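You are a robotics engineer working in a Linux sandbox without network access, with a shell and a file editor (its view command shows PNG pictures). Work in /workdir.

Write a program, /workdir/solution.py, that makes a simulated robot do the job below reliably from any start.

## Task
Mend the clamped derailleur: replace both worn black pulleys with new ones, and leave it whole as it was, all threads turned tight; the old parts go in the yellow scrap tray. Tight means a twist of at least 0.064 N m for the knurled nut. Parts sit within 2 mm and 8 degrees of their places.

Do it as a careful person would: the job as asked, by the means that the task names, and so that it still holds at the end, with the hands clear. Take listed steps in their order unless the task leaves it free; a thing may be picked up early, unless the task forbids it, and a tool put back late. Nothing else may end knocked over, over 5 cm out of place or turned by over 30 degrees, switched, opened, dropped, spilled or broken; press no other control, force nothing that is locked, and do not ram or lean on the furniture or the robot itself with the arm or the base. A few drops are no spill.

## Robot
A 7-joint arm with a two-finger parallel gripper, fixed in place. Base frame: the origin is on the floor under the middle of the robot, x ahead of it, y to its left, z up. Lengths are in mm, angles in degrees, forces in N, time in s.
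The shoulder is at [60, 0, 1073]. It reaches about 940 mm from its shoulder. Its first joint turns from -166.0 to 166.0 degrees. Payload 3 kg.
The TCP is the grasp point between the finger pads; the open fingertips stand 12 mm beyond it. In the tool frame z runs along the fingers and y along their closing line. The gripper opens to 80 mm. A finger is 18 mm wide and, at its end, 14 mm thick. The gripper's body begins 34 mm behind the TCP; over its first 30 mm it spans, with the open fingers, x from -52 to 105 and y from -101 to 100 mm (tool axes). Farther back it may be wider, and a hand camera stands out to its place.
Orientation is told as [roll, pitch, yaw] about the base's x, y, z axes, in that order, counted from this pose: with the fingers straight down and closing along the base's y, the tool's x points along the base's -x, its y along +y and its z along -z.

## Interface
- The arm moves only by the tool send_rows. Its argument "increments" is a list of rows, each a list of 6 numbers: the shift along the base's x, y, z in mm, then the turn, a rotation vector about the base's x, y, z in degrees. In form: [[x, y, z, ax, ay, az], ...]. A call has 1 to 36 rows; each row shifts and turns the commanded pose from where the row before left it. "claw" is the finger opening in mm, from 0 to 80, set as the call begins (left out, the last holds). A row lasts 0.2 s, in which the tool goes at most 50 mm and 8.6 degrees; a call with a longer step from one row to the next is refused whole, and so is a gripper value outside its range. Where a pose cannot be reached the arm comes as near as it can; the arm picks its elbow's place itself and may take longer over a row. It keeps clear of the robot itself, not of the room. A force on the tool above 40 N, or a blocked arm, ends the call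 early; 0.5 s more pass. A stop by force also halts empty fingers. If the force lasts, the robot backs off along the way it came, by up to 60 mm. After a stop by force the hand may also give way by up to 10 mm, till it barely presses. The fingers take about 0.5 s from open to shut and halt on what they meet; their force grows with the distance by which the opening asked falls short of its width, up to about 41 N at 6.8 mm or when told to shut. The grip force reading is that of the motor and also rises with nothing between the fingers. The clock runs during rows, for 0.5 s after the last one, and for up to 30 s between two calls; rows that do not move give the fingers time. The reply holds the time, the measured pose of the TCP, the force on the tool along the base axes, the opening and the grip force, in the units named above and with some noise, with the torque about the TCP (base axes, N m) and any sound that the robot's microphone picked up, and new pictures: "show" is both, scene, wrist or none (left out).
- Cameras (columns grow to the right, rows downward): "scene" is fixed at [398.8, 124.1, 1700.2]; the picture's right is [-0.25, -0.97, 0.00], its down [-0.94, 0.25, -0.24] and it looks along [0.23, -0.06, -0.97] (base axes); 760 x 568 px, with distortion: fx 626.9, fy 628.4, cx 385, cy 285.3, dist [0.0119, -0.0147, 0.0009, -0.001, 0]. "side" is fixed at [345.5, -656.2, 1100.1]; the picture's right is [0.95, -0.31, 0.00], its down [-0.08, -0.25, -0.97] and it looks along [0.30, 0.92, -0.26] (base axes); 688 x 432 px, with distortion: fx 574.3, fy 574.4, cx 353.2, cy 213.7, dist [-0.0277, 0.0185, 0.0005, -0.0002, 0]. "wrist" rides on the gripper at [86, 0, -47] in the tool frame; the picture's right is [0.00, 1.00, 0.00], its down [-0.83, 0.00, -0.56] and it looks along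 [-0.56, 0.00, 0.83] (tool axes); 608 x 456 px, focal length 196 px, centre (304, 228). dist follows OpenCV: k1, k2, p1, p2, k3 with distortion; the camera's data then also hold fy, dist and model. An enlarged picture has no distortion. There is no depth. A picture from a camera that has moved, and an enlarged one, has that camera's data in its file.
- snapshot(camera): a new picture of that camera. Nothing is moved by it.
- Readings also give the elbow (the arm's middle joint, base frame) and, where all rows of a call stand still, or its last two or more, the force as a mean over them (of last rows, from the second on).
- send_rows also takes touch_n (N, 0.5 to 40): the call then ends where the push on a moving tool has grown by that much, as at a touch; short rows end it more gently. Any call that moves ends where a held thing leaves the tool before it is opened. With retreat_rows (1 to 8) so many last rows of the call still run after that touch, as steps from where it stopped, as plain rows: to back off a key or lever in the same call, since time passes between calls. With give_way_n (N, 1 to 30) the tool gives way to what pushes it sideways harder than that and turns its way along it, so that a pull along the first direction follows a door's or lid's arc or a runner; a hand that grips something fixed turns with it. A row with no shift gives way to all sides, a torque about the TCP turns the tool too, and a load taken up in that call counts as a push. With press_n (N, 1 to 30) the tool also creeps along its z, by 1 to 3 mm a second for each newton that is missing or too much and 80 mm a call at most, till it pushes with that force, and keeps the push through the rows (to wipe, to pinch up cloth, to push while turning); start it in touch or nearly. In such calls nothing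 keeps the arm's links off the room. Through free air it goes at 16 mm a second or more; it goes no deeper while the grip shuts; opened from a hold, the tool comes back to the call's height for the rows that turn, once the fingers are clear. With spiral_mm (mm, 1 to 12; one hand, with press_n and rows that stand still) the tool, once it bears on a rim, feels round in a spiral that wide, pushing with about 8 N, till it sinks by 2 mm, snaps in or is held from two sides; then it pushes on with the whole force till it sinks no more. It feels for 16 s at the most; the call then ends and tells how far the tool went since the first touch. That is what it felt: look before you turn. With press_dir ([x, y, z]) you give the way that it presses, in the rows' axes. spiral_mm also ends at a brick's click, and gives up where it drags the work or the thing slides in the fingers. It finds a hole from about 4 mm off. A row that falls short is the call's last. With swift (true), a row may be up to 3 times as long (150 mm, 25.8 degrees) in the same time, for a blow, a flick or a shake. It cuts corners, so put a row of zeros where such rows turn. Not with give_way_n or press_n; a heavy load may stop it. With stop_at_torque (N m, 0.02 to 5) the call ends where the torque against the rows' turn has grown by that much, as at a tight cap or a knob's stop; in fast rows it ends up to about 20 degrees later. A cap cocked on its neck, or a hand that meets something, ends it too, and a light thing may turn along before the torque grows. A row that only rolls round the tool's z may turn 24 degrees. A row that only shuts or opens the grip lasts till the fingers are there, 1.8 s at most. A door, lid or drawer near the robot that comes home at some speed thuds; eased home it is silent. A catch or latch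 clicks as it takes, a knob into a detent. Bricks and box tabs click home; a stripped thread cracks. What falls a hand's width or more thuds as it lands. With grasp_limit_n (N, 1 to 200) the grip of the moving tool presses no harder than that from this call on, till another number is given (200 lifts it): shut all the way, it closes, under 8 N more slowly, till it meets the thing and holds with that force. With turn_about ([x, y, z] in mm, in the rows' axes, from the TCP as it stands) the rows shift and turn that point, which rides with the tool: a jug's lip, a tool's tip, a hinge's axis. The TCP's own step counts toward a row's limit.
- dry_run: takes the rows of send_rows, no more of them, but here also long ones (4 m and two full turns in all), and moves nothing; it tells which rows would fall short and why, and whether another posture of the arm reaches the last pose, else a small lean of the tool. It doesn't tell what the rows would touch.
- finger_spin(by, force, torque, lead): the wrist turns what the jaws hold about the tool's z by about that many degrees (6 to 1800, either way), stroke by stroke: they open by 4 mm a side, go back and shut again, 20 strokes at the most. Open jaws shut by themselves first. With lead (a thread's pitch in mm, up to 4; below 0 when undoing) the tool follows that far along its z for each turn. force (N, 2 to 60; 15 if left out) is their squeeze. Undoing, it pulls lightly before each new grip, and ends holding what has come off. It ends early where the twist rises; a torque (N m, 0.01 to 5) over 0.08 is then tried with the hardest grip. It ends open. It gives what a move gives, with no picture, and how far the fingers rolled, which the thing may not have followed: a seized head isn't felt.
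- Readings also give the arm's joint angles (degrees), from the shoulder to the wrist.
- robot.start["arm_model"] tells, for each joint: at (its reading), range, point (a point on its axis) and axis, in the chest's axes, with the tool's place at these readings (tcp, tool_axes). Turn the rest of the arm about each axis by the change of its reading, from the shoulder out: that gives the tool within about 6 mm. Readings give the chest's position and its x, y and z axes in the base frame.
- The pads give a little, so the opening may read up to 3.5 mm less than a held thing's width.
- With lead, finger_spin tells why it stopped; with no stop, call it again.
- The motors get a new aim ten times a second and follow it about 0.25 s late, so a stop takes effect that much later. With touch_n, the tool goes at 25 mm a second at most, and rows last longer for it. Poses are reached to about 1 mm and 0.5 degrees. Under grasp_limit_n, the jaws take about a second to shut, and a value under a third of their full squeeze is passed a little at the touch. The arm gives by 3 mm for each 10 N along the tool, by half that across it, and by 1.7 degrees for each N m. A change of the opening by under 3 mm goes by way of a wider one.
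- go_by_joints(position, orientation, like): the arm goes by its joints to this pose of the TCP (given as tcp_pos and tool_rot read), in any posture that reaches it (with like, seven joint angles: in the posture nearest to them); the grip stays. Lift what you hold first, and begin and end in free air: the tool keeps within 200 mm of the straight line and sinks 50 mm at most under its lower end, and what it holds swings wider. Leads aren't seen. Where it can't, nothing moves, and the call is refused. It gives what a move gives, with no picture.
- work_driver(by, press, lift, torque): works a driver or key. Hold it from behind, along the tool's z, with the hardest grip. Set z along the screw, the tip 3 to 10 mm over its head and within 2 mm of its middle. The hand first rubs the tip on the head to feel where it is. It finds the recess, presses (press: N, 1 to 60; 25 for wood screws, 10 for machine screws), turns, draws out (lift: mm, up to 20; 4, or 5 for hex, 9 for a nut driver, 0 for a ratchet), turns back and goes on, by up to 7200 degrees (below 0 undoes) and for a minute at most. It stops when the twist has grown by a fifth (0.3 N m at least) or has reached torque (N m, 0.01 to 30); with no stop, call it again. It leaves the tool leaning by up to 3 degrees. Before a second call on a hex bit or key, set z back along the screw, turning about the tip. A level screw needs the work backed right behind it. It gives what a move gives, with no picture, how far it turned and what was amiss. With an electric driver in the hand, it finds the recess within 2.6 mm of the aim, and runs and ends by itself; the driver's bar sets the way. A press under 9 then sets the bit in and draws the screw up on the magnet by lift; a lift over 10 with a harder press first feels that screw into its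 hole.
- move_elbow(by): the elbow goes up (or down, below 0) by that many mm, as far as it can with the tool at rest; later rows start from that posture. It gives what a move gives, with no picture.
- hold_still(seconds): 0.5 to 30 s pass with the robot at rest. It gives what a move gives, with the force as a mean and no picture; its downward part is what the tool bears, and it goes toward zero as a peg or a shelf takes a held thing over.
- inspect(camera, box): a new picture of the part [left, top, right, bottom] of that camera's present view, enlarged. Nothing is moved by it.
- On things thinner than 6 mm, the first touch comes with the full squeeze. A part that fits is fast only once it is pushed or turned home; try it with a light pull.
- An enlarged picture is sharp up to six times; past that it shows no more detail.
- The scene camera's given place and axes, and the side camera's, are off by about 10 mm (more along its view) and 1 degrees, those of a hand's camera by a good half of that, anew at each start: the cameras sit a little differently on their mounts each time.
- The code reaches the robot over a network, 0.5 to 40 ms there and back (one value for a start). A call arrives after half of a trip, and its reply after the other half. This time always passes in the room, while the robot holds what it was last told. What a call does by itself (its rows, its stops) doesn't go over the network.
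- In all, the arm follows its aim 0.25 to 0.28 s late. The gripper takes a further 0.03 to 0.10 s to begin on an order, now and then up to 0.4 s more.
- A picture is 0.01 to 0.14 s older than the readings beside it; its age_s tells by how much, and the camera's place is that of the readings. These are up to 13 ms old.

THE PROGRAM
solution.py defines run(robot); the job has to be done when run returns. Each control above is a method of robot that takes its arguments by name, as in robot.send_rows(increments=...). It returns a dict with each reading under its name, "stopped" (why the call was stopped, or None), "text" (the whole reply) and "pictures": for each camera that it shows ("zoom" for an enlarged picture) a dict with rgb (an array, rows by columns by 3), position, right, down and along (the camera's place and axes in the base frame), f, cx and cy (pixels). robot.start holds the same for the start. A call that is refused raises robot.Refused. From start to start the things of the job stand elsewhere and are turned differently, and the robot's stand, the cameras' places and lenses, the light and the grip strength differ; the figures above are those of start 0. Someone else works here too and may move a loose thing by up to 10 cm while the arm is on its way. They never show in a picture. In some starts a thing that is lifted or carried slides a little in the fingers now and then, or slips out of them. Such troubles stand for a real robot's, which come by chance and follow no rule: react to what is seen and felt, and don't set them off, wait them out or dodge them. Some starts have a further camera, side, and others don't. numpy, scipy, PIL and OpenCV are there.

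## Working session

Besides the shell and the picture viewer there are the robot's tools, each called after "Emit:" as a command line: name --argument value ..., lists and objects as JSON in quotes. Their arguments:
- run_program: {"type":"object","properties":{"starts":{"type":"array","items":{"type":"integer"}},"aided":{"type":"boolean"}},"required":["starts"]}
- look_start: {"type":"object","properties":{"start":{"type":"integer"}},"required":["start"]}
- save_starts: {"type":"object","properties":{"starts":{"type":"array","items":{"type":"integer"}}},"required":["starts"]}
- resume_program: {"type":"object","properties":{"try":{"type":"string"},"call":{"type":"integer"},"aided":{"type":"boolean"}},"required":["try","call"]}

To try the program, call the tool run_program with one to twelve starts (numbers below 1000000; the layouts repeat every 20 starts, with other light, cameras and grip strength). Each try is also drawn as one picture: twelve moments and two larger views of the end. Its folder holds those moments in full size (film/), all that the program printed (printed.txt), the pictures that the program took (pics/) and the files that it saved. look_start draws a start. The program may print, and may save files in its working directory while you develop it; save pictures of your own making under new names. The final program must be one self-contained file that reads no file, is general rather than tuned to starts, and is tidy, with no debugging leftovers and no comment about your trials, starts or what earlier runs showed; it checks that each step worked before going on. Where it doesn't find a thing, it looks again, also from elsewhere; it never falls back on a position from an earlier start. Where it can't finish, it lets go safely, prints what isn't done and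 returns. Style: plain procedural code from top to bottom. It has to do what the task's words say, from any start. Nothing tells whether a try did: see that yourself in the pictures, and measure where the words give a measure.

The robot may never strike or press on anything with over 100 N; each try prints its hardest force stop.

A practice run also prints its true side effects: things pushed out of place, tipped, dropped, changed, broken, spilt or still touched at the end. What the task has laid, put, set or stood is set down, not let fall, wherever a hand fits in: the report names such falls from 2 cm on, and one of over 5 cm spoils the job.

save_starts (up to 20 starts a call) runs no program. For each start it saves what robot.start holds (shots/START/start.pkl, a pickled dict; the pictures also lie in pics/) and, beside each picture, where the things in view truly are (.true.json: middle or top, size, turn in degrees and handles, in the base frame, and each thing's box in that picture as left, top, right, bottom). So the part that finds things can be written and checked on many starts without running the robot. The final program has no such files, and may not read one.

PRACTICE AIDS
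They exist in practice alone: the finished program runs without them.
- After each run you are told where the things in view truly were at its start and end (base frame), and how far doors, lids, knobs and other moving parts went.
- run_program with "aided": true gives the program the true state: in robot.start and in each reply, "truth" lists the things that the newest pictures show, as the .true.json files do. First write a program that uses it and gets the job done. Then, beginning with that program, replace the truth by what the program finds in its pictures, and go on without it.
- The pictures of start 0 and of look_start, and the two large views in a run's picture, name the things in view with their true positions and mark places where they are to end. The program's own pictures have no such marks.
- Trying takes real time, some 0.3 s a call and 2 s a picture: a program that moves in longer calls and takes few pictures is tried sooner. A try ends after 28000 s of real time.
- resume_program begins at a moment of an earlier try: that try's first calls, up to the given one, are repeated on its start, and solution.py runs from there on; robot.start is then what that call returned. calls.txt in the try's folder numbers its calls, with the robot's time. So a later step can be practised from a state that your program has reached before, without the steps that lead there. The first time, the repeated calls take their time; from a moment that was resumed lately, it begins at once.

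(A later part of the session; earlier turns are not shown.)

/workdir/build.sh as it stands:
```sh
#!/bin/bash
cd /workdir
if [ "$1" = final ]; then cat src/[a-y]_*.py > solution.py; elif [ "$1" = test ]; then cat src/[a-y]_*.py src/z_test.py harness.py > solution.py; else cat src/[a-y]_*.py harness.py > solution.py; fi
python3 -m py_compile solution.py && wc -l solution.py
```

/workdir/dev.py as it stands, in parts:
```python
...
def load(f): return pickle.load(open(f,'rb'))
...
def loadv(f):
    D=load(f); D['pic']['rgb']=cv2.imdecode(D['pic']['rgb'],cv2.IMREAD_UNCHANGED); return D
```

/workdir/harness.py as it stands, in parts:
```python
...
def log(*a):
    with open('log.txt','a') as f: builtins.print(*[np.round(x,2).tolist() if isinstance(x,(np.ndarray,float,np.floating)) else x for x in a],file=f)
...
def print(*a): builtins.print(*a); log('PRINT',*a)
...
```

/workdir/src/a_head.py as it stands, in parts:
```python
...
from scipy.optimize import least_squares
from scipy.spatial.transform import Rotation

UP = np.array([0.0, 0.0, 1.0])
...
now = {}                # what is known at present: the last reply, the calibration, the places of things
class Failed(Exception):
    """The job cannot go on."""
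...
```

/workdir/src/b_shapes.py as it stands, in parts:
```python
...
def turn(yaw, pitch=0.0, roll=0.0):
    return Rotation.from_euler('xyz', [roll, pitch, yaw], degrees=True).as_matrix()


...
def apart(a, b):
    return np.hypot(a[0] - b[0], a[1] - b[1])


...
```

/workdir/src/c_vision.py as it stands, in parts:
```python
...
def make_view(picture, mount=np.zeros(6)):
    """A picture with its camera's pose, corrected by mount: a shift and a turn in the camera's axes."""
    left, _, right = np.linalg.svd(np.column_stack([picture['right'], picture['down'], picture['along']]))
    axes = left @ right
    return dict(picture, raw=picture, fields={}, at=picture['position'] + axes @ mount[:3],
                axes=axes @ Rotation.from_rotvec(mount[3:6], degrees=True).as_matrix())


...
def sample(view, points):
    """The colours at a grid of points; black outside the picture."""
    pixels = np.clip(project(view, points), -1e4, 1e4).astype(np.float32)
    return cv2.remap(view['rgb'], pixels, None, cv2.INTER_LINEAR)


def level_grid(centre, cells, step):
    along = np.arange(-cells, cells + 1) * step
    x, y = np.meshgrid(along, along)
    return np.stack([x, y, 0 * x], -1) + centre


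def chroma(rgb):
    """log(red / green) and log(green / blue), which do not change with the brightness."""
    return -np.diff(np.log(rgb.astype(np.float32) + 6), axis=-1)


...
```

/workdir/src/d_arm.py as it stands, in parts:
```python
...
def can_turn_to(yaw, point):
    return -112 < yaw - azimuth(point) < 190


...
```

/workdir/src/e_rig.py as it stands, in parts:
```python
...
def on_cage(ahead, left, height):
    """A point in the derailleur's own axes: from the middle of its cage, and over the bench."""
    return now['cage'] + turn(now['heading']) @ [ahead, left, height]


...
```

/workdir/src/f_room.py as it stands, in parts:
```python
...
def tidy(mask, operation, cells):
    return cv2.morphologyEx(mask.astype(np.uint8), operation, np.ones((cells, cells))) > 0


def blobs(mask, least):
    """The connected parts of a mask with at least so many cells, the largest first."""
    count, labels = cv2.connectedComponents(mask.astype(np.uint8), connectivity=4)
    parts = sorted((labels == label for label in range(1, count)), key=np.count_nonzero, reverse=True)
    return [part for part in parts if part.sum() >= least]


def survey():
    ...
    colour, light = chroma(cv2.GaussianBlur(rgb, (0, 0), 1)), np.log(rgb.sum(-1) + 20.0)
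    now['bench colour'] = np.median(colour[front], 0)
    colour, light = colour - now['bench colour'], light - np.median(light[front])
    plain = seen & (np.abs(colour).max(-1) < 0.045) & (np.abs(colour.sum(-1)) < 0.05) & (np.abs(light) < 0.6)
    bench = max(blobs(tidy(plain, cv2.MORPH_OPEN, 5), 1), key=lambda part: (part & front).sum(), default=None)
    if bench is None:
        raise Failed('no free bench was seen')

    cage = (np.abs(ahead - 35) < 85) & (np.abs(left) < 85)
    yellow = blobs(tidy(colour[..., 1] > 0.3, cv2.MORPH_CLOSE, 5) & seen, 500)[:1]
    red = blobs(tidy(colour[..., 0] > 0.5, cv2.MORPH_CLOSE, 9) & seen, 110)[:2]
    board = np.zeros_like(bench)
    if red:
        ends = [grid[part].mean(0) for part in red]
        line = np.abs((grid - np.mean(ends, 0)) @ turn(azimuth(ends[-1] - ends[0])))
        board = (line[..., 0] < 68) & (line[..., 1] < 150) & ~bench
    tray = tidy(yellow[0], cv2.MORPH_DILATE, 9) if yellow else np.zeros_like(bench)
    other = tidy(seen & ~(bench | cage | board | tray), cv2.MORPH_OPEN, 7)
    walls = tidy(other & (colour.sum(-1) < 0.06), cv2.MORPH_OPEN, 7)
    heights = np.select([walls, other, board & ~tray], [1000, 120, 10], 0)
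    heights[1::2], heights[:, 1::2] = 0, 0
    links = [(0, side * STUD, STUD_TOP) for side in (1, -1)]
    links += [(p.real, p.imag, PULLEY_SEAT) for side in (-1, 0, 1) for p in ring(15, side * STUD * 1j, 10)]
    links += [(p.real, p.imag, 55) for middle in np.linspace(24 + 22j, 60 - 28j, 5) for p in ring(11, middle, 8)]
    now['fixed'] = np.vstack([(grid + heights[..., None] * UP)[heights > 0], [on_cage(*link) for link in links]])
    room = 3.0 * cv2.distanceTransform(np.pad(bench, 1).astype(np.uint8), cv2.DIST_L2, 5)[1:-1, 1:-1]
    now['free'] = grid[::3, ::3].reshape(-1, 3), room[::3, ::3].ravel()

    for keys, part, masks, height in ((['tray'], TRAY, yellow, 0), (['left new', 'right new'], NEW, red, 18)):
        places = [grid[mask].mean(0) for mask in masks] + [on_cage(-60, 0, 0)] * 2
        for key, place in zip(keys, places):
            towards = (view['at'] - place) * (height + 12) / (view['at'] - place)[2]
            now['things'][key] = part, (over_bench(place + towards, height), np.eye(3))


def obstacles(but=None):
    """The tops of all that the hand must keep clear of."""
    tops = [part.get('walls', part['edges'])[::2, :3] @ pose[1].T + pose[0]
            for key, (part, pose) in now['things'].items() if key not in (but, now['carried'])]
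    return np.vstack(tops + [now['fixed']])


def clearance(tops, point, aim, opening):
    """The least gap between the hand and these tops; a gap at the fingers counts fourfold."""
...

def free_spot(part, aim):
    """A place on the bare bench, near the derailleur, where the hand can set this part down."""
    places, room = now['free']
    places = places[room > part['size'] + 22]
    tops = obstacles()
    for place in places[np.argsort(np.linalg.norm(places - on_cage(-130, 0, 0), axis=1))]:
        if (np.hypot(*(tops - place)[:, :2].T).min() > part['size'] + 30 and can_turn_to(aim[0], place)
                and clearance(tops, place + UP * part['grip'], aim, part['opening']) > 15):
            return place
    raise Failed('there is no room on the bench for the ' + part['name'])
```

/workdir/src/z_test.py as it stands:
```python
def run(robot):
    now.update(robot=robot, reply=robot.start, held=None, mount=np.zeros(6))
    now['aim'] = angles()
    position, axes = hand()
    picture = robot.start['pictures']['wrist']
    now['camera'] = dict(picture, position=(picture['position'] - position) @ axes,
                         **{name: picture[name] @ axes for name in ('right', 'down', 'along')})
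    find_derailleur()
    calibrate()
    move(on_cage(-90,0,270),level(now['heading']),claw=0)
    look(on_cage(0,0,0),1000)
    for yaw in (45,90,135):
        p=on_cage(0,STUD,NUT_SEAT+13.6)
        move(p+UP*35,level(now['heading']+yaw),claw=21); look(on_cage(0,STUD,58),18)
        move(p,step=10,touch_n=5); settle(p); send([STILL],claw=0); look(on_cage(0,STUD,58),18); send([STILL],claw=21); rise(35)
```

```bash
cd /workdir && cat src/i_thread.py src/j_job.py harness.py dev.py t17.py
```

```text
# ---------------------------------------------------------------- threads

def strokes(left, start, by, height, feed):
    """Quarter turns of a nut from the yaw start: yields their number each time that the jaws have shut on it.

    The open jaws swing only between the diagonals, where they are clear of the block on the plate.
    height(n) is the TCP's height over the bench for stroke n, and feed(n) how far it moves up during it.
    """
    shift = np.zeros(3)
    for number in range(40):
        if number:
            send([STILL, np.append(shift, [0, 0, 0])] + rolls(now['heading'] + start - angles()[0]), claw=21)
        shift = (on_cage(0, left, height(number)) - tcp()) * 0.6
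        shift[2] += height(number + 1) - height(number) - feed(number)
        send([STILL] + rolls(by, feed(number)) + [STILL] * 2 * (feed(number) > 1), claw=0)
        now['aim'] = level(now['heading'] + start + by)
        yield number


def unscrew(key, left):
    """Turn a nut off its stud, trying it with a light pull once it is nearly off; ends holding it."""
    rise_per_stroke = PITCH / 4
    last = int((STUD_TOP - NUT_SEAT - 3) / rise_per_stroke)
    point = on_cage(0, left, NUT_SEAT + NUT['grip'] + 0.3)
    open_to(21)
    travel(point + UP * 25, level(now['heading'] + 45))
    settle(point + UP * 25, 0.6)
    move(point, step=5, touch_n=5)
    settle(point)

    def height(number):
        return NUT_SEAT + NUT['grip'] + 0.3 + rise_per_stroke * max(0, min(number, last) - 3)

    for number in strokes(left, 45, 90, height, lambda number: 3.2 if number >= last - 3 else rise_per_stroke):
        lifted = tcp()[2] - on_cage(0, left, height(number))[2]
        if number == 0 and abs(now['reply']['grip_width'] - NUT['width']) > 2:
            break
        if number >= last - 3 and lifted > 2 and now['reply']['mean force'][2] > -1.5:
            now['things'][key] = NUT, (on_cage(0, left, STUD_TOP - 3 + lifted), np.eye(3))
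            return take_hold(key)
    raise Failed('a nut does not come off')


def twist():
    """The torque with which the nut resists the shut jaws, as a mean of several readings."""
    return np.mean([send([STILL])['moment'][2] for _ in range(4)])


def screw_on(key, left):
    """Start the held nut on its stud, run it down and tighten it till the jaws slip on the knurl."""
    if not slip_on(key, left, STUD_TOP - 3, 1.3):
        park(key)
        return False
    now['carried'] = None
    send(rolls(-45, -1.2))
    first = tcp()[2] - now['cage'][2]
    open_to(21)
    move(on_cage(0, left, first), level(now['heading'] + 135), step=5)

    def height(number):
        return max(NUT_SEAT + NUT['grip'] + 0.6, min(first, STUD_TOP + 9.5) - number * PITCH / 4)

    tight = False
    for number in strokes(left, 135, -90, height, lambda number: -1.2 if number < 4 else -0.45):
        tight = now['reply']['moment'][2] > 0.7 * TIGHT and twist() > 1.15 * TIGHT
        if tight or now['reply']['grip_width'] < NUT['width'] - 3:
            break
    open_to(21)
    rise(25, step=15)
    if sits(key, left, NUT_SEAT):
        if not tight:
            raise Failed('a nut is down, but does not get tight')
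        return True
    if tight and apart(now['things'][key][1][0], on_cage(0, left, 0)) < 3:
        unscrew(key, left)
    return False


# ---------------------------------------------------------------- the job

def bring(key, put, *where):
    """Pick a part up and put it in its place; again, if it is dropped or is not seen there afterwards."""
    for attempt in range(8):
        try:
            if now['carried'] or pick(key, attempt):
                if now['things'][key][0] is LYING_NUT:
                    stand_up(key)
                elif put(key, *where):
                    return
        except Dropped:
            print('The', now['things'][key][0]['name'], 'slipped out of the fingers; looking for it.')
            now['things'][key] = now['things'][key][0], (over_bench(tcp(), 0), np.eye(3))
            open_to(now['things'][key][0]['opening'])
    raise Failed('the ' + now['things'][key][0]['name'] + ' could not be put in its place')


def take_stock():
    """Find the derailleur, the tray and the new pulleys."""
    picture, (position, axes) = now['reply']['pictures']['wrist'], hand()
    now['camera'] = dict(picture, position=(picture['position'] - position) @ axes,
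                         **{name: picture[name] @ axes for name in ('right', 'down', 'along')})
    find_derailleur()
    calibrate()
    across = turn(now['heading'] + 90)
    now['things']['plate'] = PLATE, (on_cage(0, 0, PLATE_SEAT), across)
    for side, left in SIDES:
        now['things'][side + ' nut'] = NUT, (on_cage(0, left, NUT_SEAT), across)
        now['things'][side + ' old'] = OLD, (on_cage(0, left, PULLEY_SEAT), across)
    survey()
    find('tray')


def withdraw():
    """Set down what the hand still holds, and take the hand clear."""
    try:
        if now['carried']:
            park(now['carried'])
    except (Failed, Dropped):
        pass
    if not now['carried']:
        open_to(now['reply']['grip_width'] + 7)
    rise(max(0.0, now.get('cage', tcp())[2] + 200 - tcp()[2]), touch_n=15)


def run(robot):
    now.clear()
    now.update(robot=robot, reply=robot.start, mount=np.zeros(6), things={}, carried=None)
    now['aim'] = angles()
    steps = ['find the parts', 'take the nuts off', 'take the plate off', 'scrap the worn pulleys',
             'fit the new pulleys', 'put the plate back', 'screw the nuts on and tighten them', 'check the tray']
    try:
        take_stock()
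        steps.pop(0)

        for side, left in SIDES:
            unscrew(side + ' nut', left)
            bring(side + ' nut', park)
        steps.pop(0)

        bring('plate', park)
        steps.pop(0)

        for side, _ in SIDES:
            bring(side + ' old', scrap)
        steps.pop(0)

        for side, left in SIDES:
            bring(side + ' new', mount, left, PULLEY_SEAT)
        steps.pop(0)

        bring('plate', mount, 0, PLATE_SEAT)
        steps.pop(0)

        for side, left in SIDES:
            bring(side + ' nut', screw_on, left)
        steps.pop(0)

        find('tray')
        for side, _ in SIDES:
            find(side + ' old')
            if not in_tray(side + ' old'):
                bring(side + ' old', scrap)
        print('Done: new pulleys fitted, both nuts tight, worn pulleys in the tray.')
    except (Failed, robot.Refused) as error:
        print('Stopped: %s. Not done: %s.' % (error, '; '.join(steps)))
    withdraw()


# ======== development harness
import builtins, pickle, sys, time, traceback
_t0=time.process_time()
def log(*a):
    with open('log.txt','a') as f: builtins.print(*[np.round(x,2).tolist() if isinstance(x,(np.ndarray,float,np.floating)) else x for x in a],file=f)
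_skip=('clock','tcp_pos','tool_rot','ft_force','moment','grip_width','grip_force','joint angles','elbow','chest position','chest axes',"joints allow a turn about the tool's z of",'mean force','stops so far')
class _Spy:
    def __init__(s,r): s.r=r; s.start=r.start; s.Refused=r.Refused; s.n=0; s.pic=0; s.truth=r.start.get('truth')
    def __getattr__(s,name):
        f=getattr(s.r,name)
        def call(**k):
            r=f(**k); s.n+=1
            who='/'.join([x.name for x in traceback.extract_stack()[:-1] if x.filename.endswith('solution.py') and x.name not in('run','send','<genexpr>','call','wrapped')][-3:])
            if r.get('pictures'):
                s.pic+=1; s.truth=r.get('truth')
                for c,p in r['pictures'].items():
                    q=dict(p); q['rgb']=cv2.imencode('.png',p['rgb'])[1]
                    pickle.dump(dict(pic=q,r={a:b for a,b in now['reply'].items() if a not in('pictures','text','truth')},truth=s.truth,who=who,now={a:b for a,b in now.items() if a in('mount','cage','heading','bench colour','grip','aim','carried')}),open(f'v{s.n:04d}.pkl','wb'))
                log(f'#{s.n}',who,'PIC')
            else:
                extra=[l.split('; the commanded')[0].replace('the force on the tool changed by as much as was asked','touch') for l in r['text'].split('\n') if l.split(':')[0] not in _skip]
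                log(f'#{s.n}',who,r['clock'],*r['tcp_pos'],'r',*r['tool_rot'],'F',*r.get('mean force',r['ft_force']),'Mz',r['moment'][2],'w',r['grip_width'],'g',r['grip_force'],*extra)
            return r
        return call
def _true(name,p):
    t=[x for x in (now['robot'].truth or []) if x['name']==name and 'centre' in x]
    if not t: return ''
    x=min(t,key=lambda x:np.linalg.norm(np.array(x['centre'])-p)); return f"TRUE {x['centre']} yaw {x['yaw']} tilt {x['tilt']}"
def _wrap(name,show):
    if name not in globals(): return
    f=globals()[name]
    def wrapped(*a,**k):
        r=f(*a,**k); log('   ',name,*show(r,*a,**k)); return r
    globals()[name]=wrapped
_wrap('fit',lambda r,part,views,*a,**k:(part['name'],len(views),r[0][0],'yaw',heading(r[0][1]),'slant',slant(r[0][1]),'score',float(r[1]),_true(part['name'],r[0][0])))
_wrap('adjust',lambda r,*a:(now['mount'],now['cage'],now['heading'],'miss',float(np.median(r)),float(r.max()),len(r)))
_wrap('spot_cage',lambda r,*a:r or ['none'])
_wrap('feel_nut_top',lambda r:(r,))
_wrap('best_aim',lambda r,*a,**k:(r,))
_wrap('free_spot',lambda r,*a,**k:(r,))
_wrap('tray_spot',lambda r,*a,**k:r)
_wrap('measure_grip',lambda r,*a,**k:(now['grip'][0],Rotation.from_matrix(now['grip'][1]).as_euler('xyz',degrees=True)))
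_wrap('scan',lambda r,part,view,near,reach,*a,**k:(part['name'],near,reach,[(round(float(s),2),np.round(p[0][:2]).tolist()) for s,p in r[:2]]))
_wrap('twist',lambda r:(r,))
_wrap('sits',lambda r,key,left,seat:(key,r,now['things'][key][1][0]-on_cage(0,left,seat),slant(now['things'][key][1][1])))
def _dump(r,*a):
    pickle.dump({k:v for k,v in now.items() if k not in('robot','reply')},open('state.pkl','wb')); return [(k,np.round(v[1][0]).tolist()) for k,v in now['things'].items()]
_wrap('survey',_dump)
def print(*a): builtins.print(*a); log('PRINT',*a)
_run=run
def run(robot):
    try: _run(_Spy(robot))
    finally: log('cpu',time.process_time()-_t0)
import pickle,glob,time,json,sys
from PIL import Image
src=''.join(open(f).read() for f in sorted(glob.glob('/workdir/src/[a-y]_*.py')))
exec(compile(src,'src','exec'))
def load(f): return pickle.load(open(f,'rb'))
def overlay(view,part,pose,col=(0,255,0),im=None):
    im=view['rgb'].copy() if im is None else im
    e=facing(part['edges'],pose,view)
    for u,v in project(view,e[:,:3]@pose[1].T+pose[0]):
        cv2.circle(im,(int(round(u*4)),int(round(v*4))),4,col,-1,cv2.LINE_AA,2)
    return im
def sheet(ims,cols,name,scale=1):
    ims=[cv2.resize(i,(int(608*scale),int(456*scale)),interpolation=cv2.INTER_AREA) for i in ims]
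    while len(ims)%cols: ims.append(0*ims[0])
    Image.fromarray(np.vstack([np.hstack(ims[i:i+cols]) for i in range(0,len(ims),cols)])).save(name)
def eul(R): return Rotation.from_matrix(R).as_euler('xyz',degrees=True).round(1)
np.set_printoptions(suppress=True,linewidth=200)
def loadv(f):
    D=load(f); D['pic']['rgb']=cv2.imdecode(D['pic']['rgb'],cv2.IMREAD_UNCHANGED); return D
from dev import *
ims=[]
L=[(f'runs/011_start{s}',) for s in (1,3,9,12,15,18)]
for (d,) in L:
    Ds=[loadv(f) for f in sorted(glob.glob(d+'/v*.pkl'))]; D=Ds[-7]
    now.clear(); now.update(load(d+'/cal.pkl')); now.update(things={},carried=None,aim=level(now['heading']+90))
    v=make_view(D['pic'],now['mount'])
    globals().update(); import dev
    dev.move=lambda *a,**k:True; dev.look=lambda *a:v
    t0=time.time(); survey(); t1=time.time()
    tr=D['truth']
    print(d,[(k,p[1][0].round()) for k,p in now['things'].items()],[t.get('centre') for t in tr if t['name'] in('new red pulley','yellow scrap tray')],len(now['fixed']),round(t1-t0,1))
    T=[t for t in tr if t['name']=='yellow scrap tray' and 'centre' in t][0]
    now['things']['tray']=TRAY,(np.array([*T['centre'][:2],740.]),turn(T['yaw']+90))
    im=v['rgb'].copy()
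    for p in now['fixed']:
        u,w=project(v,[*p[:2],740]); hh=p[2]-740
        cv2.circle(im,(int(u),int(w)),1,(255,0,0) if hh>500 else (255,160,0) if hh>100 else (0,0,255) if hh<20 else (255,255,255),-1)
    for key,part in (('a',NUT),('b',NUT),('c',PLATE)):
        pl=free_spot(part,now['aim']); now['things'][key]=part,(pl,turn(now['heading']+90)); overlay(v,part,now['things'][key][1],im=im)
    for key in ('o1','o2'):
        t0=time.time(); pl,yaw=tray_spot(key); now['things'][key]=OLD,(pl,np.eye(3)); overlay(v,OLD,now['things'][key][1],im=im)
        tops=obstacles(key)
        print('    tray',((pl-now['things']['tray'][1][0])@now['things']['tray'][1][1]).round(),round(yaw-now['heading']),round(clearance(tops[tops[:,2]>758],pl+UP*12.5,level(yaw),54.7),1),round(time.time()-t0,1))
    for key in ('left new','right new'):
        p=now['things'][key][1][0]+UP*10; a=best_aim(key,p,[level(y) for y in grip_yaws(key)],60); print('    red',round(a[0]-now['heading']),round(clearance(obstacles(key),p,a,60),1))
    ims.append(im)
sheet(ims,3,'pics/m9.png',.85)
```

```bash
cd /workdir && sed -i 's/^        pl=free_spot(part,now\[.aim.\]); /        try: pl=free_spot(part,now["aim"])\n        except Failed as e: print(e); continue\n        /' t17.py && python3 t17.py
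```

```text
runs/011_start1 [('tray', array([664., 354., 740.])), ('left new', array([543.,  95., 758.])), ('right new', array([541.,  22., 758.]))] [[544.0, 93.0, 762.0], [543.0, 17.0, 762.0], None, [658.0, 350.0, 753.0]] 6934 0.1
    tray [20. -9.  4.] 90 8.2 1.2
    tray [-20.  -9.   4.] 90 4.8 1.5
    red 57 27.9
    red 74 1.5
runs/011_start3 [('tray', array([714., 355., 740.])), ('left new', array([549.,  22., 758.])), ('right new', array([555.,  95., 758.]))] [[554.0, 92.0, 762.0], [548.0, 16.0, 762.0], None, [708.0, 350.0, 753.0]] 7107 0.1
    tray [20. -9.  4.] 90 8.0 0.9
    tray [-20.  -9.   4.] 90 4.8 0.9
    red 172 8.1
    red 73 29.6
runs/011_start9 [('tray', array([272., 708., 740.])), ('left new', array([391., 415., 758.])), ('right new', array([342., 470., 758.]))] [[345.0, 467.0, 762.0], [395.0, 410.0, 762.0], None, [272.0, 700.0, 756.0]] 7279 0.1
there is no room on the bench for the cage plate
    tray [27.  0.  4.] -28 10.8 0.8
    tray [-24.   0.   4.] 54 11.0 0.7
    red 176 20.3
    red 94 32.0
runs/011_start12 [('tray', array([576., 503., 740.])), ('left new', array([576., 286., 758.])), ('right new', array([584., 213., 758.]))] [[579.0, 283.0, 762.0], [588.0, 208.0, 762.0], None, [571.0, 499.0, 756.0]] 6961 0.1
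    tray [-27.  -0.   4.] 143 10.8 0.8
    tray [20. -9.  4.] 98 14.6 0.8
    red 57 19.0
    red -90 -0.4
runs/011_start15 [('tray', array([ 685., -256.,  740.])), ('left new', array([ 339., -362.,  758.])), ('right new', array([ 352., -289.,  758.]))] [[349.0, -290.0, 762.0], [336.0, -365.0, 762.0], None, [677.0, -253.0, 753.0]] 7652 0.1
    tray [20. -9.  4.] 82 6.7 1.6
    tray [-20.  -9.   4.] 90 4.9 1.2
    red 168 23.7
    red 86 36.0
runs/011_start18 [('tray', array([614., 312., 740.])), ('left new', array([675., 195., 758.])), ('right new', array([674., 122., 758.]))] [[679.0, 192.0, 762.0], [680.0, 116.0, 762.0], None, [609.0, 310.0, 756.0]] 7390 0.1
there is no room on the bench for the cage plate
    tray [27. -0.  4.] 99 10.8 0.6
    tray [-24.  -0.   4.] 9 18.4 0.8
    red 57 19.0
    red -90 -3.1
```

View /workdir/pics/m9.png

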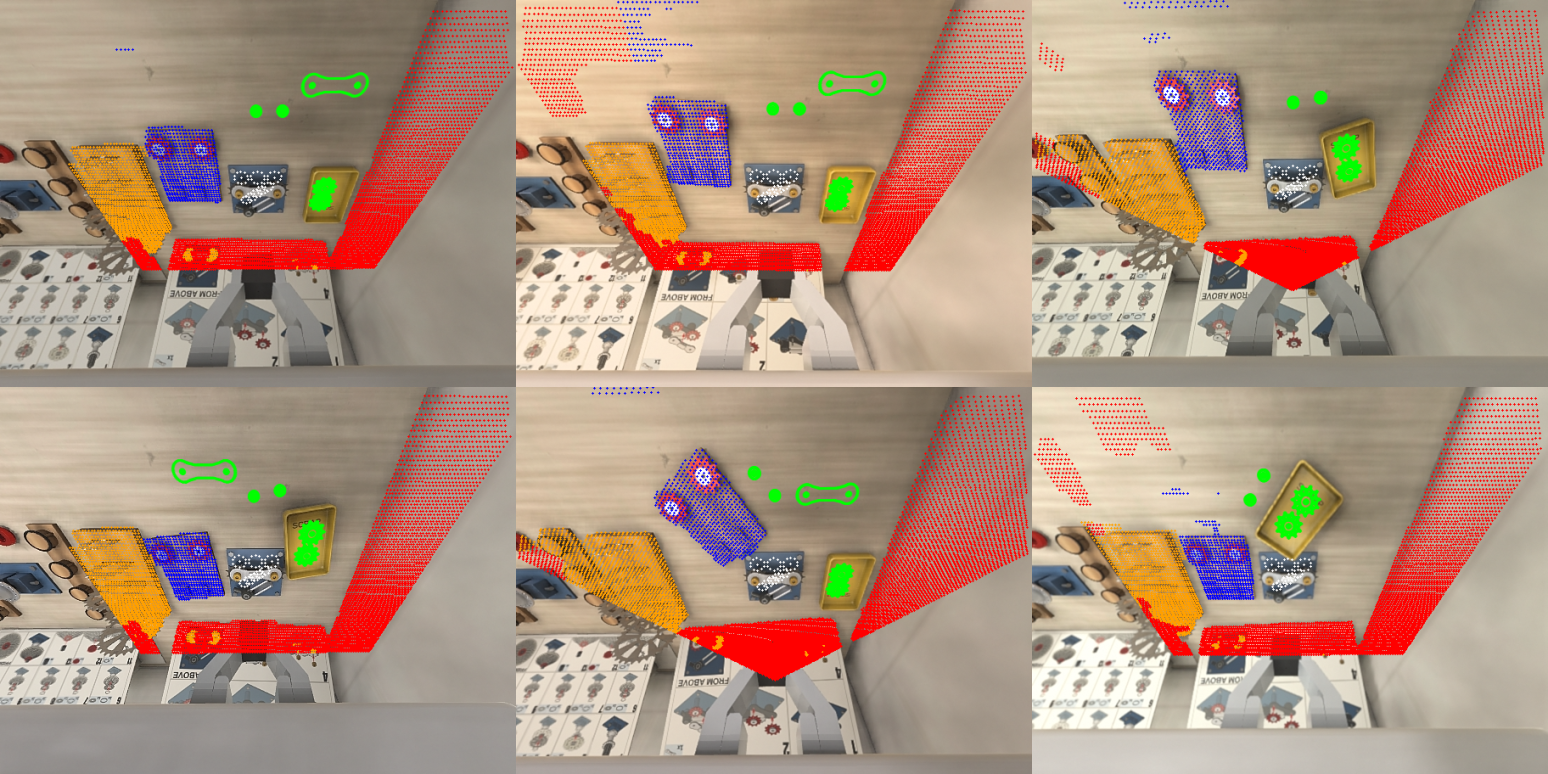

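```bash
cd /workdir && cat > t18.py <<'EOF'
from dev import *
rows=[]
for s in (3,9,18):
    d=f'runs/011_start{s}'
    Ds=[loadv(f) for f in sorted(glob.glob(d+'/v*.pkl'))]; D=Ds[-7]
    now.clear(); now.update(load(d+'/cal.pkl'))
    view=make_view(D['pic'],now['mount'])
    print((view['at']-now['cage'])@turn(now['heading']))
    grid=level_grid(np.zeros(3),130,3.0)@turn(now['heading']).T+on_cage(-40,0,0)
    ahead, left, _ = np.moveaxis((grid - now['cage']) @ turn(now['heading']), -1, 0)
    rgb = sample(view, grid)
    seen = tidy(rgb.any(-1), cv2.MORPH_ERODE, 5)
    front = seen & (np.abs(ahead + 150) < 100) & (np.abs(left) < 180)
    colour, light = chroma(cv2.GaussianBlur(rgb, (0, 0), 1)), np.log(rgb.sum(-1) + 20.0)
    colour, light = colour - np.median(colour[front], 0), light - np.median(light[front])
    f=lambda a,k: cv2.applyColorMap(np.clip(128+a*k,0,255).astype(np.uint8),cv2.COLORMAP_JET)[...,::-1]
    plain = seen & (np.abs(colour).max(-1) < 0.045) & (np.abs(colour.sum(-1)) < 0.05) & (np.abs(light) < 0.6)
    rows.append(np.hstack([rgb,f(colour[...,0],1000),f(colour[...,1],1000),f(light,128),np.dstack([plain*255]*3).astype(np.uint8)]))
Image.fromarray(cv2.resize(np.vstack(rows),None,fx=1.2,fy=1.2)).save('pics/m10.png')
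EOF
python3 t18.py
```

```text
[-169.41219414   -0.16948955  318.51728416]
[-165.13880417   -7.05540919  316.68177668]
[-181.31218381    1.60257232  322.8210085 ]
```

View /workdir/pics/m10.png

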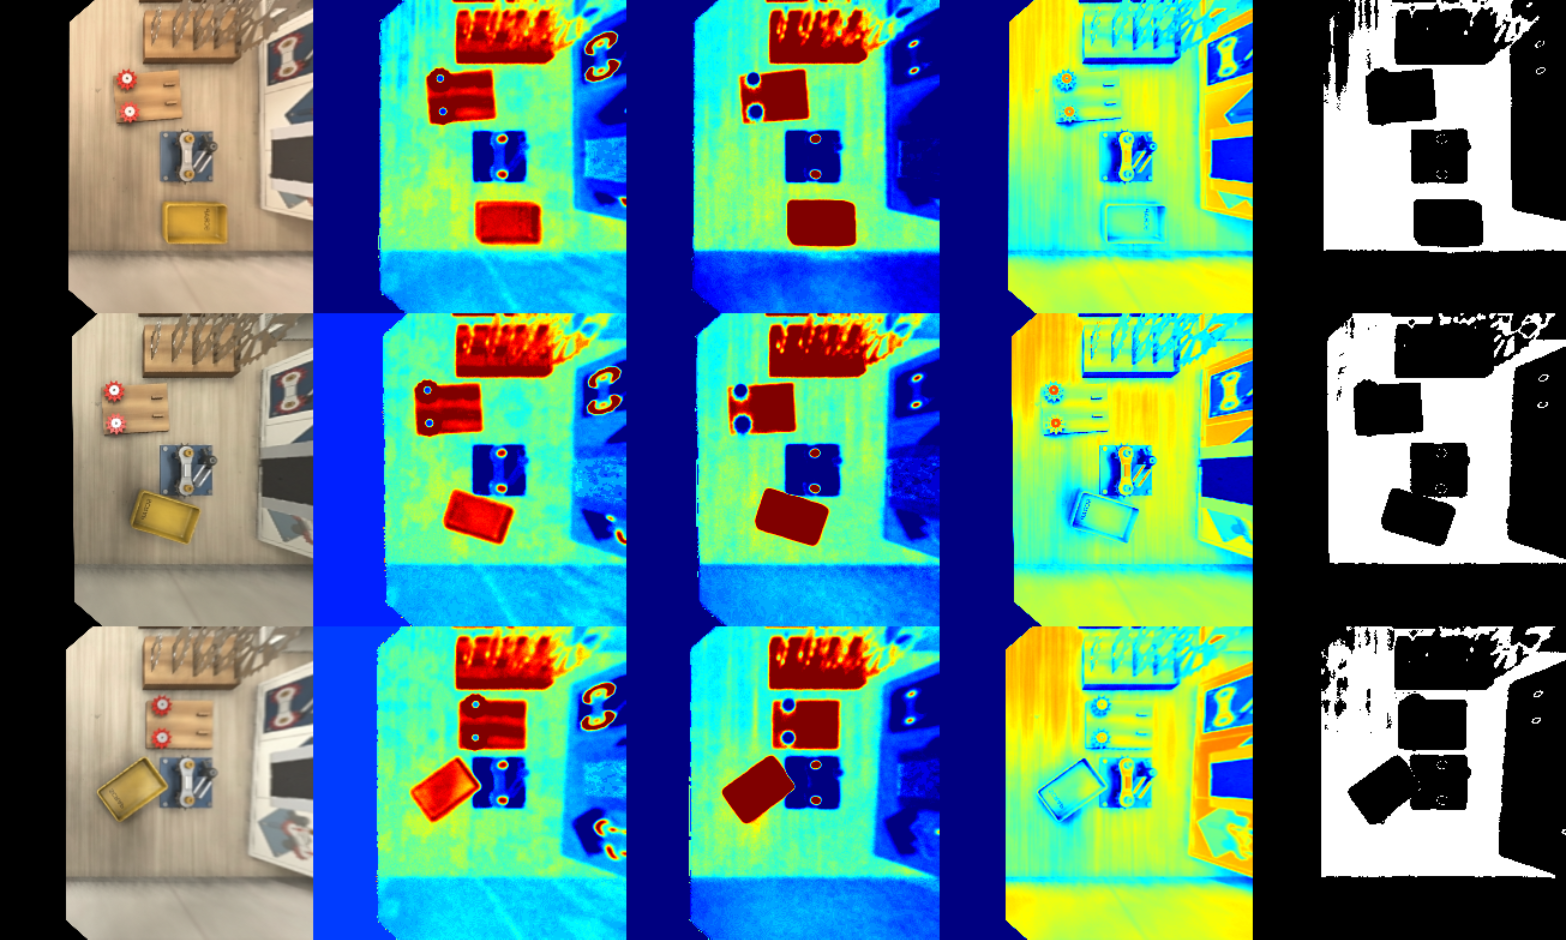

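```bash
cd /workdir && python3 - <<'EOF'
import re
p='src/f_room.py'; s=open(p).read()
old=s[s.index("    colour, light = chroma(cv2.GaussianBlur"):s.index("    cage = (np.abs(ahead - 35)")]
new='''    colour = chroma(cv2.GaussianBlur(rgb, (0, 0), 1))
    usual = now['bench colour'] = np.median(colour[front], 0)
    terms = np.dstack([seen, ahead, left, ahead * left])
    for _ in range(3):
        off = colour - usual
        plain = tidy(seen & (np.abs(off).max(-1) < 0.05) & (np.abs(off.sum(-1)) < 0.055), cv2.MORPH_OPEN, 5)
        bench = max(blobs(plain, 1), key=lambda part: (part & front).sum(), default=None)
        if bench is None:
            raise Failed('no free bench was seen')
        usual = terms @ np.linalg.lstsq(terms[bench], colour[bench], rcond=None)[0]
    colour = off

'''
s=s.replace(old,new)
s=s.replace("    now['free'] = grid[::3, ::3].reshape(-1, 3), room[::3, ::3].ravel()\n","    now['taken'] = grid[tidy(bench, cv2.MORPH_DILATE, 3) & ~bench]\n    now['free'] = grid[::3, ::3][bench[::3, ::3]]\n")
s=s.replace("    room = 3.0 * cv2.distanceTransform(np.pad(bench, 1).astype(np.uint8), cv2.DIST_L2, 5)[1:-1, 1:-1]\n","")
s=s.replace("    seen = tidy(rgb.any(-1), cv2.MORPH_ERODE, 5)\n","    seen = tidy(rgb.any(-1), cv2.MORPH_ERODE, 5) & (apart(grid.T, now['cage']).T < 350)\n")
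old=s[s.index("def free_spot"):]
new='''def free_spot(part, aim):
    """A place on the bare bench, near the derailleur, where the hand can set this part down."""
    tops, places = obstacles(), now['free']
    outline = part['edges'][::15, :3] @ turn(aim[0]).T
    room = cKDTree(np.vstack([tops, now['taken']])[:, :2]).query((places[:, None] + outline)[..., :2])[0].min(1)
    merits = np.minimum(room, 35) - 0.08 * apart(places.T, on_cage(-130, 0, 0))
    choices = [(merits[i] + min(clearance(tops, places[i] + UP * part['grip'], aim, part['opening']), 20), i)
               for i in np.argsort(-merits)[:400] if room[i] > 8 and can_turn_to(aim[0], places[i])]
    if not choices:
        raise Failed('there is no room on the bench for the ' + part['name'])
    return places[max(choices)[1]]


'''
s=s.replace(old,new)
open(p,'w').write(s)
p='src/a_head.py'; s=open(p).read()
s=s.replace("from scipy.spatial.transform","from scipy.spatial import cKDTree\nfrom scipy.spatial.transform")
open(p,'w').write(s)
EOF
tail -c 300 src/f_room.py | cat -A | tail -5; python3 t17.py
```

```text
    if not choices:$
        raise Failed('there is no room on the bench for the ' + part['name'])$
    return places[max(choices)[1]]$
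$
$
runs/011_start1 [('tray', array([664., 354., 740.])), ('left new', array([543.,  95., 758.])), ('right new', array([541.,  22., 758.]))] [[544.0, 93.0, 762.0], [543.0, 17.0, 762.0], None, [658.0, 350.0, 753.0]] 4136 0.2
    tray [20. -9.  4.] 90 8.2 0.8
    tray [-20.  -9.   4.] 90 4.8 0.8
    red 57 27.9
    red 74 1.5
runs/011_start3 [('tray', array([714., 355., 740.])), ('left new', array([549.,  22., 758.])), ('right new', array([555.,  95., 758.]))] [[554.0, 92.0, 762.0], [548.0, 16.0, 762.0], None, [708.0, 350.0, 753.0]] 3880 0.1
    tray [20. -9.  4.] 90 8.0 1.0
    tray [-20.  -9.   4.] 90 4.8 0.9
    red 90 9.8
    red 73 36.0
runs/011_start9 [('tray', array([272., 708., 740.])), ('left new', array([391., 415., 758.])), ('right new', array([342., 470., 758.]))] [[345.0, 467.0, 762.0], [395.0, 410.0, 762.0], None, [272.0, 700.0, 756.0]] 4110 0.1
    tray [27.  0.  4.] -28 10.8 0.8
    tray [-24.   0.   4.] 54 11.0 0.8
    red 176 20.4
    red 94 32.1
runs/011_start12 [('tray', array([576., 503., 740.])), ('left new', array([576., 286., 758.])), ('right new', array([584., 213., 758.]))] [[579.0, 283.0, 762.0], [588.0, 208.0, 762.0], None, [571.0, 499.0, 756.0]] 4102 0.1
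    tray [-27.  -0.   4.] 143 10.8 0.9
    tray [20. -9.  4.] 98 14.6 0.7
    red 57 19.0
    red -90 -0.4
runs/011_start15 [('tray', array([ 685., -256.,  740.])), ('left new', array([ 339., -361.,  758.])), ('right new', array([ 352., -289.,  758.]))] [[349.0, -290.0, 762.0], [336.0, -365.0, 762.0], None, [677.0, -253.0, 753.0]] 4392 0.1
    tray [20. -9.  4.] 90 7.4 0.9
    tray [-20.  -9.   4.] 90 4.9 1.0
    red 168 23.6
    red 86 36.0
runs/011_start18 [('tray', array([614., 312., 740.])), ('left new', array([675., 195., 758.])), ('right new', array([674., 122., 758.]))] [[679.0, 192.0, 762.0], [680.0, 116.0, 762.0], None, [609.0, 310.0, 756.0]] 4130 0.1
    tray [27. -0.  4.] 99 10.8 0.7
    tray [-24.  -0.   4.] 9 18.4 0.7
    red 74 18.7
    red -57 -2.5
```

View /workdir/pics/m9.png

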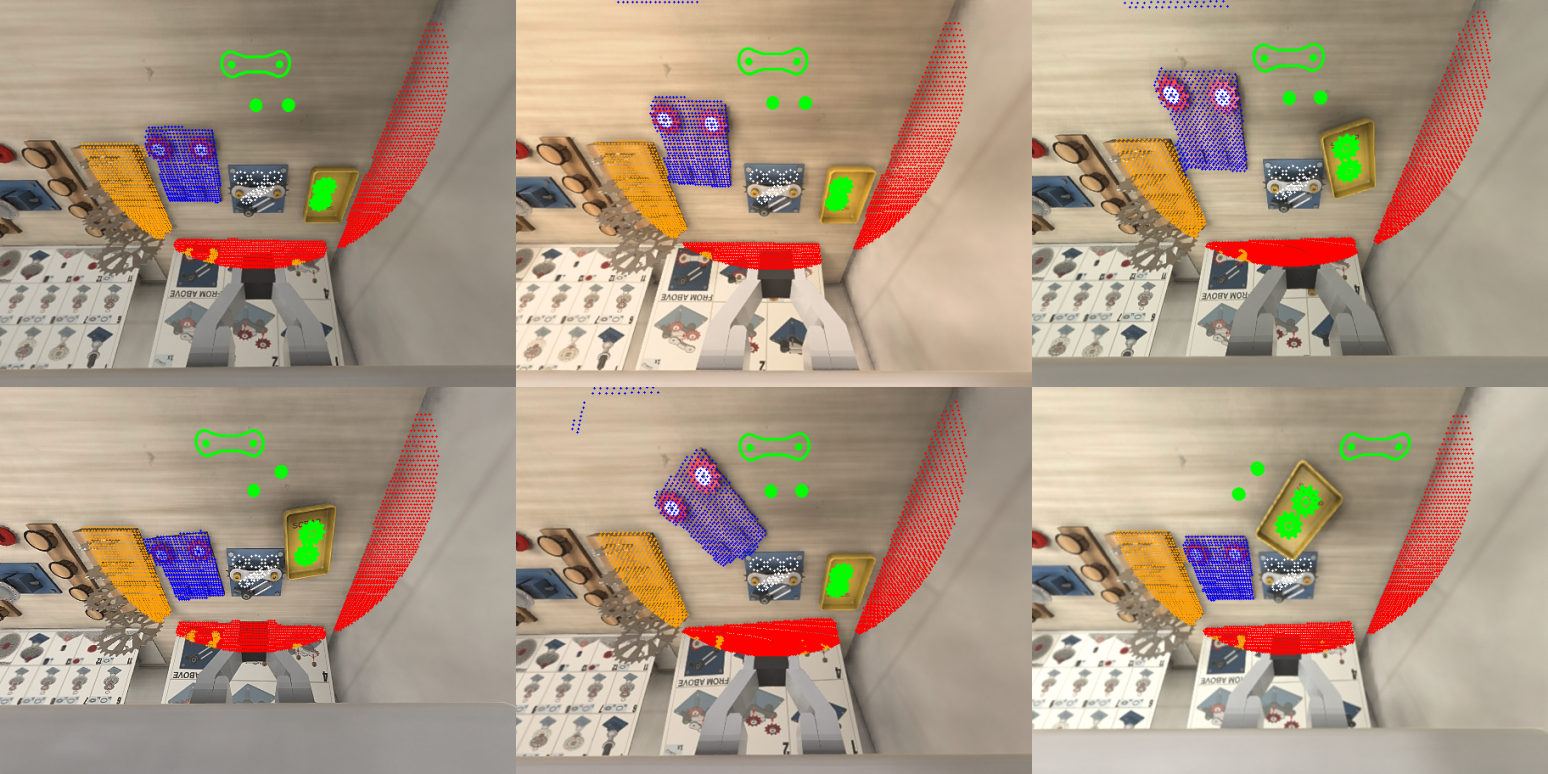

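```bash
cd /workdir && sed -i "s/ & (apart(grid.T, now\['cage'\]).T < 350)//; s/(line\[..., 1\] < 150) & ~bench/(line[..., 1] < 150) \& seen \& ~bench/" src/f_room.py && python3 t17.py | grep -c room; ./build.sh
```

```text
0
1136 solution.py
```

Emit:
run_program --starts '[0,1,12]' --aided true

```text
start 0: the program ran to its end; ended at 720 s after 580 calls; force stops 1, the hardest at 40 N; side effects: none; picture: runs/012_start0/film.png
truly, at the start (base frame, mm): cage plate middle [668.0, 95.0, 795.0], turned -90.0 degrees; new red pulley middle [536.0, -18.0, 762.0], turned -89.0 degrees; new red pulley middle [537.0, -94.0, 762.0], turned -89.0 degrees; knurled nut middle [668.0, 131.0, 798.0], turned -90.0 degrees; knurled nut middle [668.0, 59.0, 798.0], turned -90.0 degrees; worn black pulley middle [668.0, 131.0, 787.0], turned -90.0 degrees; worn black pulley middle [668.0, 59.0, 787.0], turned -90.0 degrees; yellow scrap tray top [639.0, 225.0, 747.0], turned -5.0 degrees; yellow scrap tray middle [639.0, 226.0, 756.0], turned -5.0 degrees
truly, at the end (base frame, mm): cage plate middle [668.0, 96.0, 795.0], turned -90.0 degrees; new red pulley middle [668.0, 132.0, 787.0], turned -33.0 degrees; new red pulley middle [668.0, 59.0, 787.0], turned 0.0 degrees; knurled nut middle [724.0, 92.0, 780.0], turned -145.0 degrees; knurled nut middle [517.0, 145.0, 745.0], turned -27.0 degrees; worn black pulley middle [639.0, 204.0, 753.0], turned 126.0 degrees; worn black pulley middle [642.0, 235.0, 753.0], turned 45.0 degrees; yellow scrap tray top [639.0, 224.0, 747.0], turned -6.0 degrees; leaflet middle [946.0, 48.0, 873.0], turned -91.0 degrees; yellow scrap tray middle [639.0, 224.0, 756.0], turned -6.0 degrees; peg board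 middle [586.0, -55.0, 751.0], turned -89.0 degrees; shiny twenty-five-tooth sprocket middle [705.0, -190.0, 799.0], turned -90.0 degrees; shiny thirty-two-tooth sprocket middle [801.0, -190.0, 813.0], turned -90.0 degrees; shiny twenty-two-tooth sprocket middle [753.0, -190.0, 793.0], turned -90.0 degrees; shiny eighteen-tooth sprocket middle [656.0, -190.0, 785.0], turned -90.0 degrees; slotted block middle [703.0, -190.0, 751.0], turned -90.0 degrees
Stopped: the knurled nut could not be put in its place. Not done: screw the nuts on and tighten them; check the tray.

start 1: the program ran to its end; ended at 737 s after 538 calls; force stops 0; side effects: none; picture: runs/012_start1/film.png
truly, at the start (base frame, mm): cage plate middle [618.0, 195.0, 795.0], turned -90.0 degrees; new red pulley middle [544.0, 93.0, 762.0], turned -91.0 degrees; new red pulley middle [543.0, 17.0, 762.0], turned -91.0 degrees; knurled nut middle [618.0, 231.0, 798.0], turned -90.0 degrees; knurled nut middle [618.0, 159.0, 798.0], turned -90.0 degrees; worn black pulley middle [618.0, 231.0, 787.0], turned -90.0 degrees; worn black pulley middle [618.0, 159.0, 787.0], turned -90.0 degrees; yellow scrap tray top [658.0, 350.0, 744.0], turned -90.0 degrees
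truly, at the end (base frame, mm): cage plate middle [618.0, 195.0, 795.0], turned -90.0 degrees; new red pulley middle [618.0, 232.0, 787.0], turned -65.0 degrees; new red pulley middle [618.0, 159.0, 787.0], turned -147.0 degrees; knurled nut middle [618.0, 231.0, 798.0], turned 97.0 degrees; knurled nut middle [467.0, 245.0, 745.0], turned -130.0 degrees; worn black pulley middle [684.0, 345.0, 748.0], turned -90.0 degrees; worn black pulley middle [644.0, 345.0, 749.0], turned -90.0 degrees; yellow scrap tray top [662.0, 351.0, 744.0], turned -90.0 degrees; yellow scrap tray middle [662.0, 351.0, 753.0], turned -90.0 degrees; peg board middle [593.0, 55.0, 751.0], turned -91.0 degrees; leaflet middle [912.0, 171.0, 873.0], turned -92.0 degrees; shiny twenty-five-tooth sprocket middle [655.0, -90.0, 799.0], turned -90.0 degrees; shiny twenty-two-tooth sprocket middle [702.0, -90.0, 793.0], turned -90.0 degrees; shiny thirty-two-tooth sprocket middle [751.0, -90.0, 813.0], turned -90.0 degrees; shiny eighteen-tooth sprocket middle [606.0, -90.0, 785.0], turned -90.0 degrees; slotted block middle [653.0, -90.0, 751.0], turned -90.0 degrees
The knurled nut slipped out of the fingers; looking for it.
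Stopped: a nut is down, but does not get tight. Not done: screw the nuts on and tighten them; check the tray.

start 12: the program ran to its end; ended at 901 s after 659 calls; force stops 0; side effects: none; picture: runs/012_start12/film.png
truly, at the start (base frame, mm): cage plate middle [618.0, 395.0, 795.0], turned -90.0 degrees; new red pulley middle [579.0, 283.0, 762.0], turned -84.0 degrees; new red pulley middle [588.0, 208.0, 762.0], turned -84.0 degrees; knurled nut middle [618.0, 431.0, 798.0], turned -90.0 degrees; knurled nut middle [618.0, 359.0, 798.0], turned -90.0 degrees; worn black pulley middle [618.0, 431.0, 787.0], turned -90.0 degrees; worn black pulley middle [618.0, 359.0, 787.0], turned -90.0 degrees; yellow scrap tray top [571.0, 498.0, 747.0], turned 98.0 degrees; sprocket spacer middle [557.0, -12.0, 767.0], turned -90.0 degrees; shiny fourteen-tooth sprocket middle [558.0, 110.0, 777.0], turned -90.0 degrees; lockring middle [553.0, -100.0, 747.0], turned -90.0 degrees; sprocket spacer middle [621.0, -12.0, 767.0], turned -90.0 degrees; shiny eighteen-tooth sprocket middle [606.0, 110.0, 785.0], turned -90.0 degrees; axle end cap middle [553.0, -180.0, 750.0], turned -90.0 degrees; shiny twenty-five-tooth sprocket middle [655.0, 110.0, 799.0], turned -90.0 degrees; peg board middle [653.0, -12.0, 754.0], turned -90.0 degrees
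truly, at the end (base frame, mm): cage plate middle [618.0, 395.0, 795.0], turned -90.0 degrees; new red pulley middle [618.0, 432.0, 787.0], turned -49.0 degrees; new red pulley middle [617.0, 359.0, 787.0], turned 99.0 degrees; knurled nut middle [618.0, 431.0, 798.0], turned -53.0 degrees; knurled nut middle [618.0, 359.0, 798.0], turned -54.0 degrees; worn black pulley middle [598.0, 507.0, 751.0], turned -42.0 degrees; worn black pulley middle [549.0, 501.0, 751.0], turned 144.0 degrees; yellow scrap tray top [570.0, 499.0, 747.0], turned 99.0 degrees; yellow scrap tray middle [570.0, 500.0, 756.0], turned 99.0 degrees; peg board middle [633.0, 251.0, 751.0], turned -84.0 degrees; leaflet middle [916.0, 381.0, 873.0], turned -94.0 degrees; shiny fourteen-tooth sprocket middle [558.0, 110.0, 777.0], turned -90.0 degrees; shiny eighteen-tooth sprocket middle [606.0, 110.0, 785.0], turned -90.0 degrees; shiny twenty-five-tooth sprocket middle [655.0, 110.0, 799.0], turned -90.0 degrees; shiny twenty-two-tooth sprocket middle [702.0, 110.0, 793.0], turned -90.0 degrees; slotted block middle [653.0, 110.0, 751.0], turned -90.0 degrees
Done: new pulleys fitted, both nuts tight, worn pulleys in the tray.
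```

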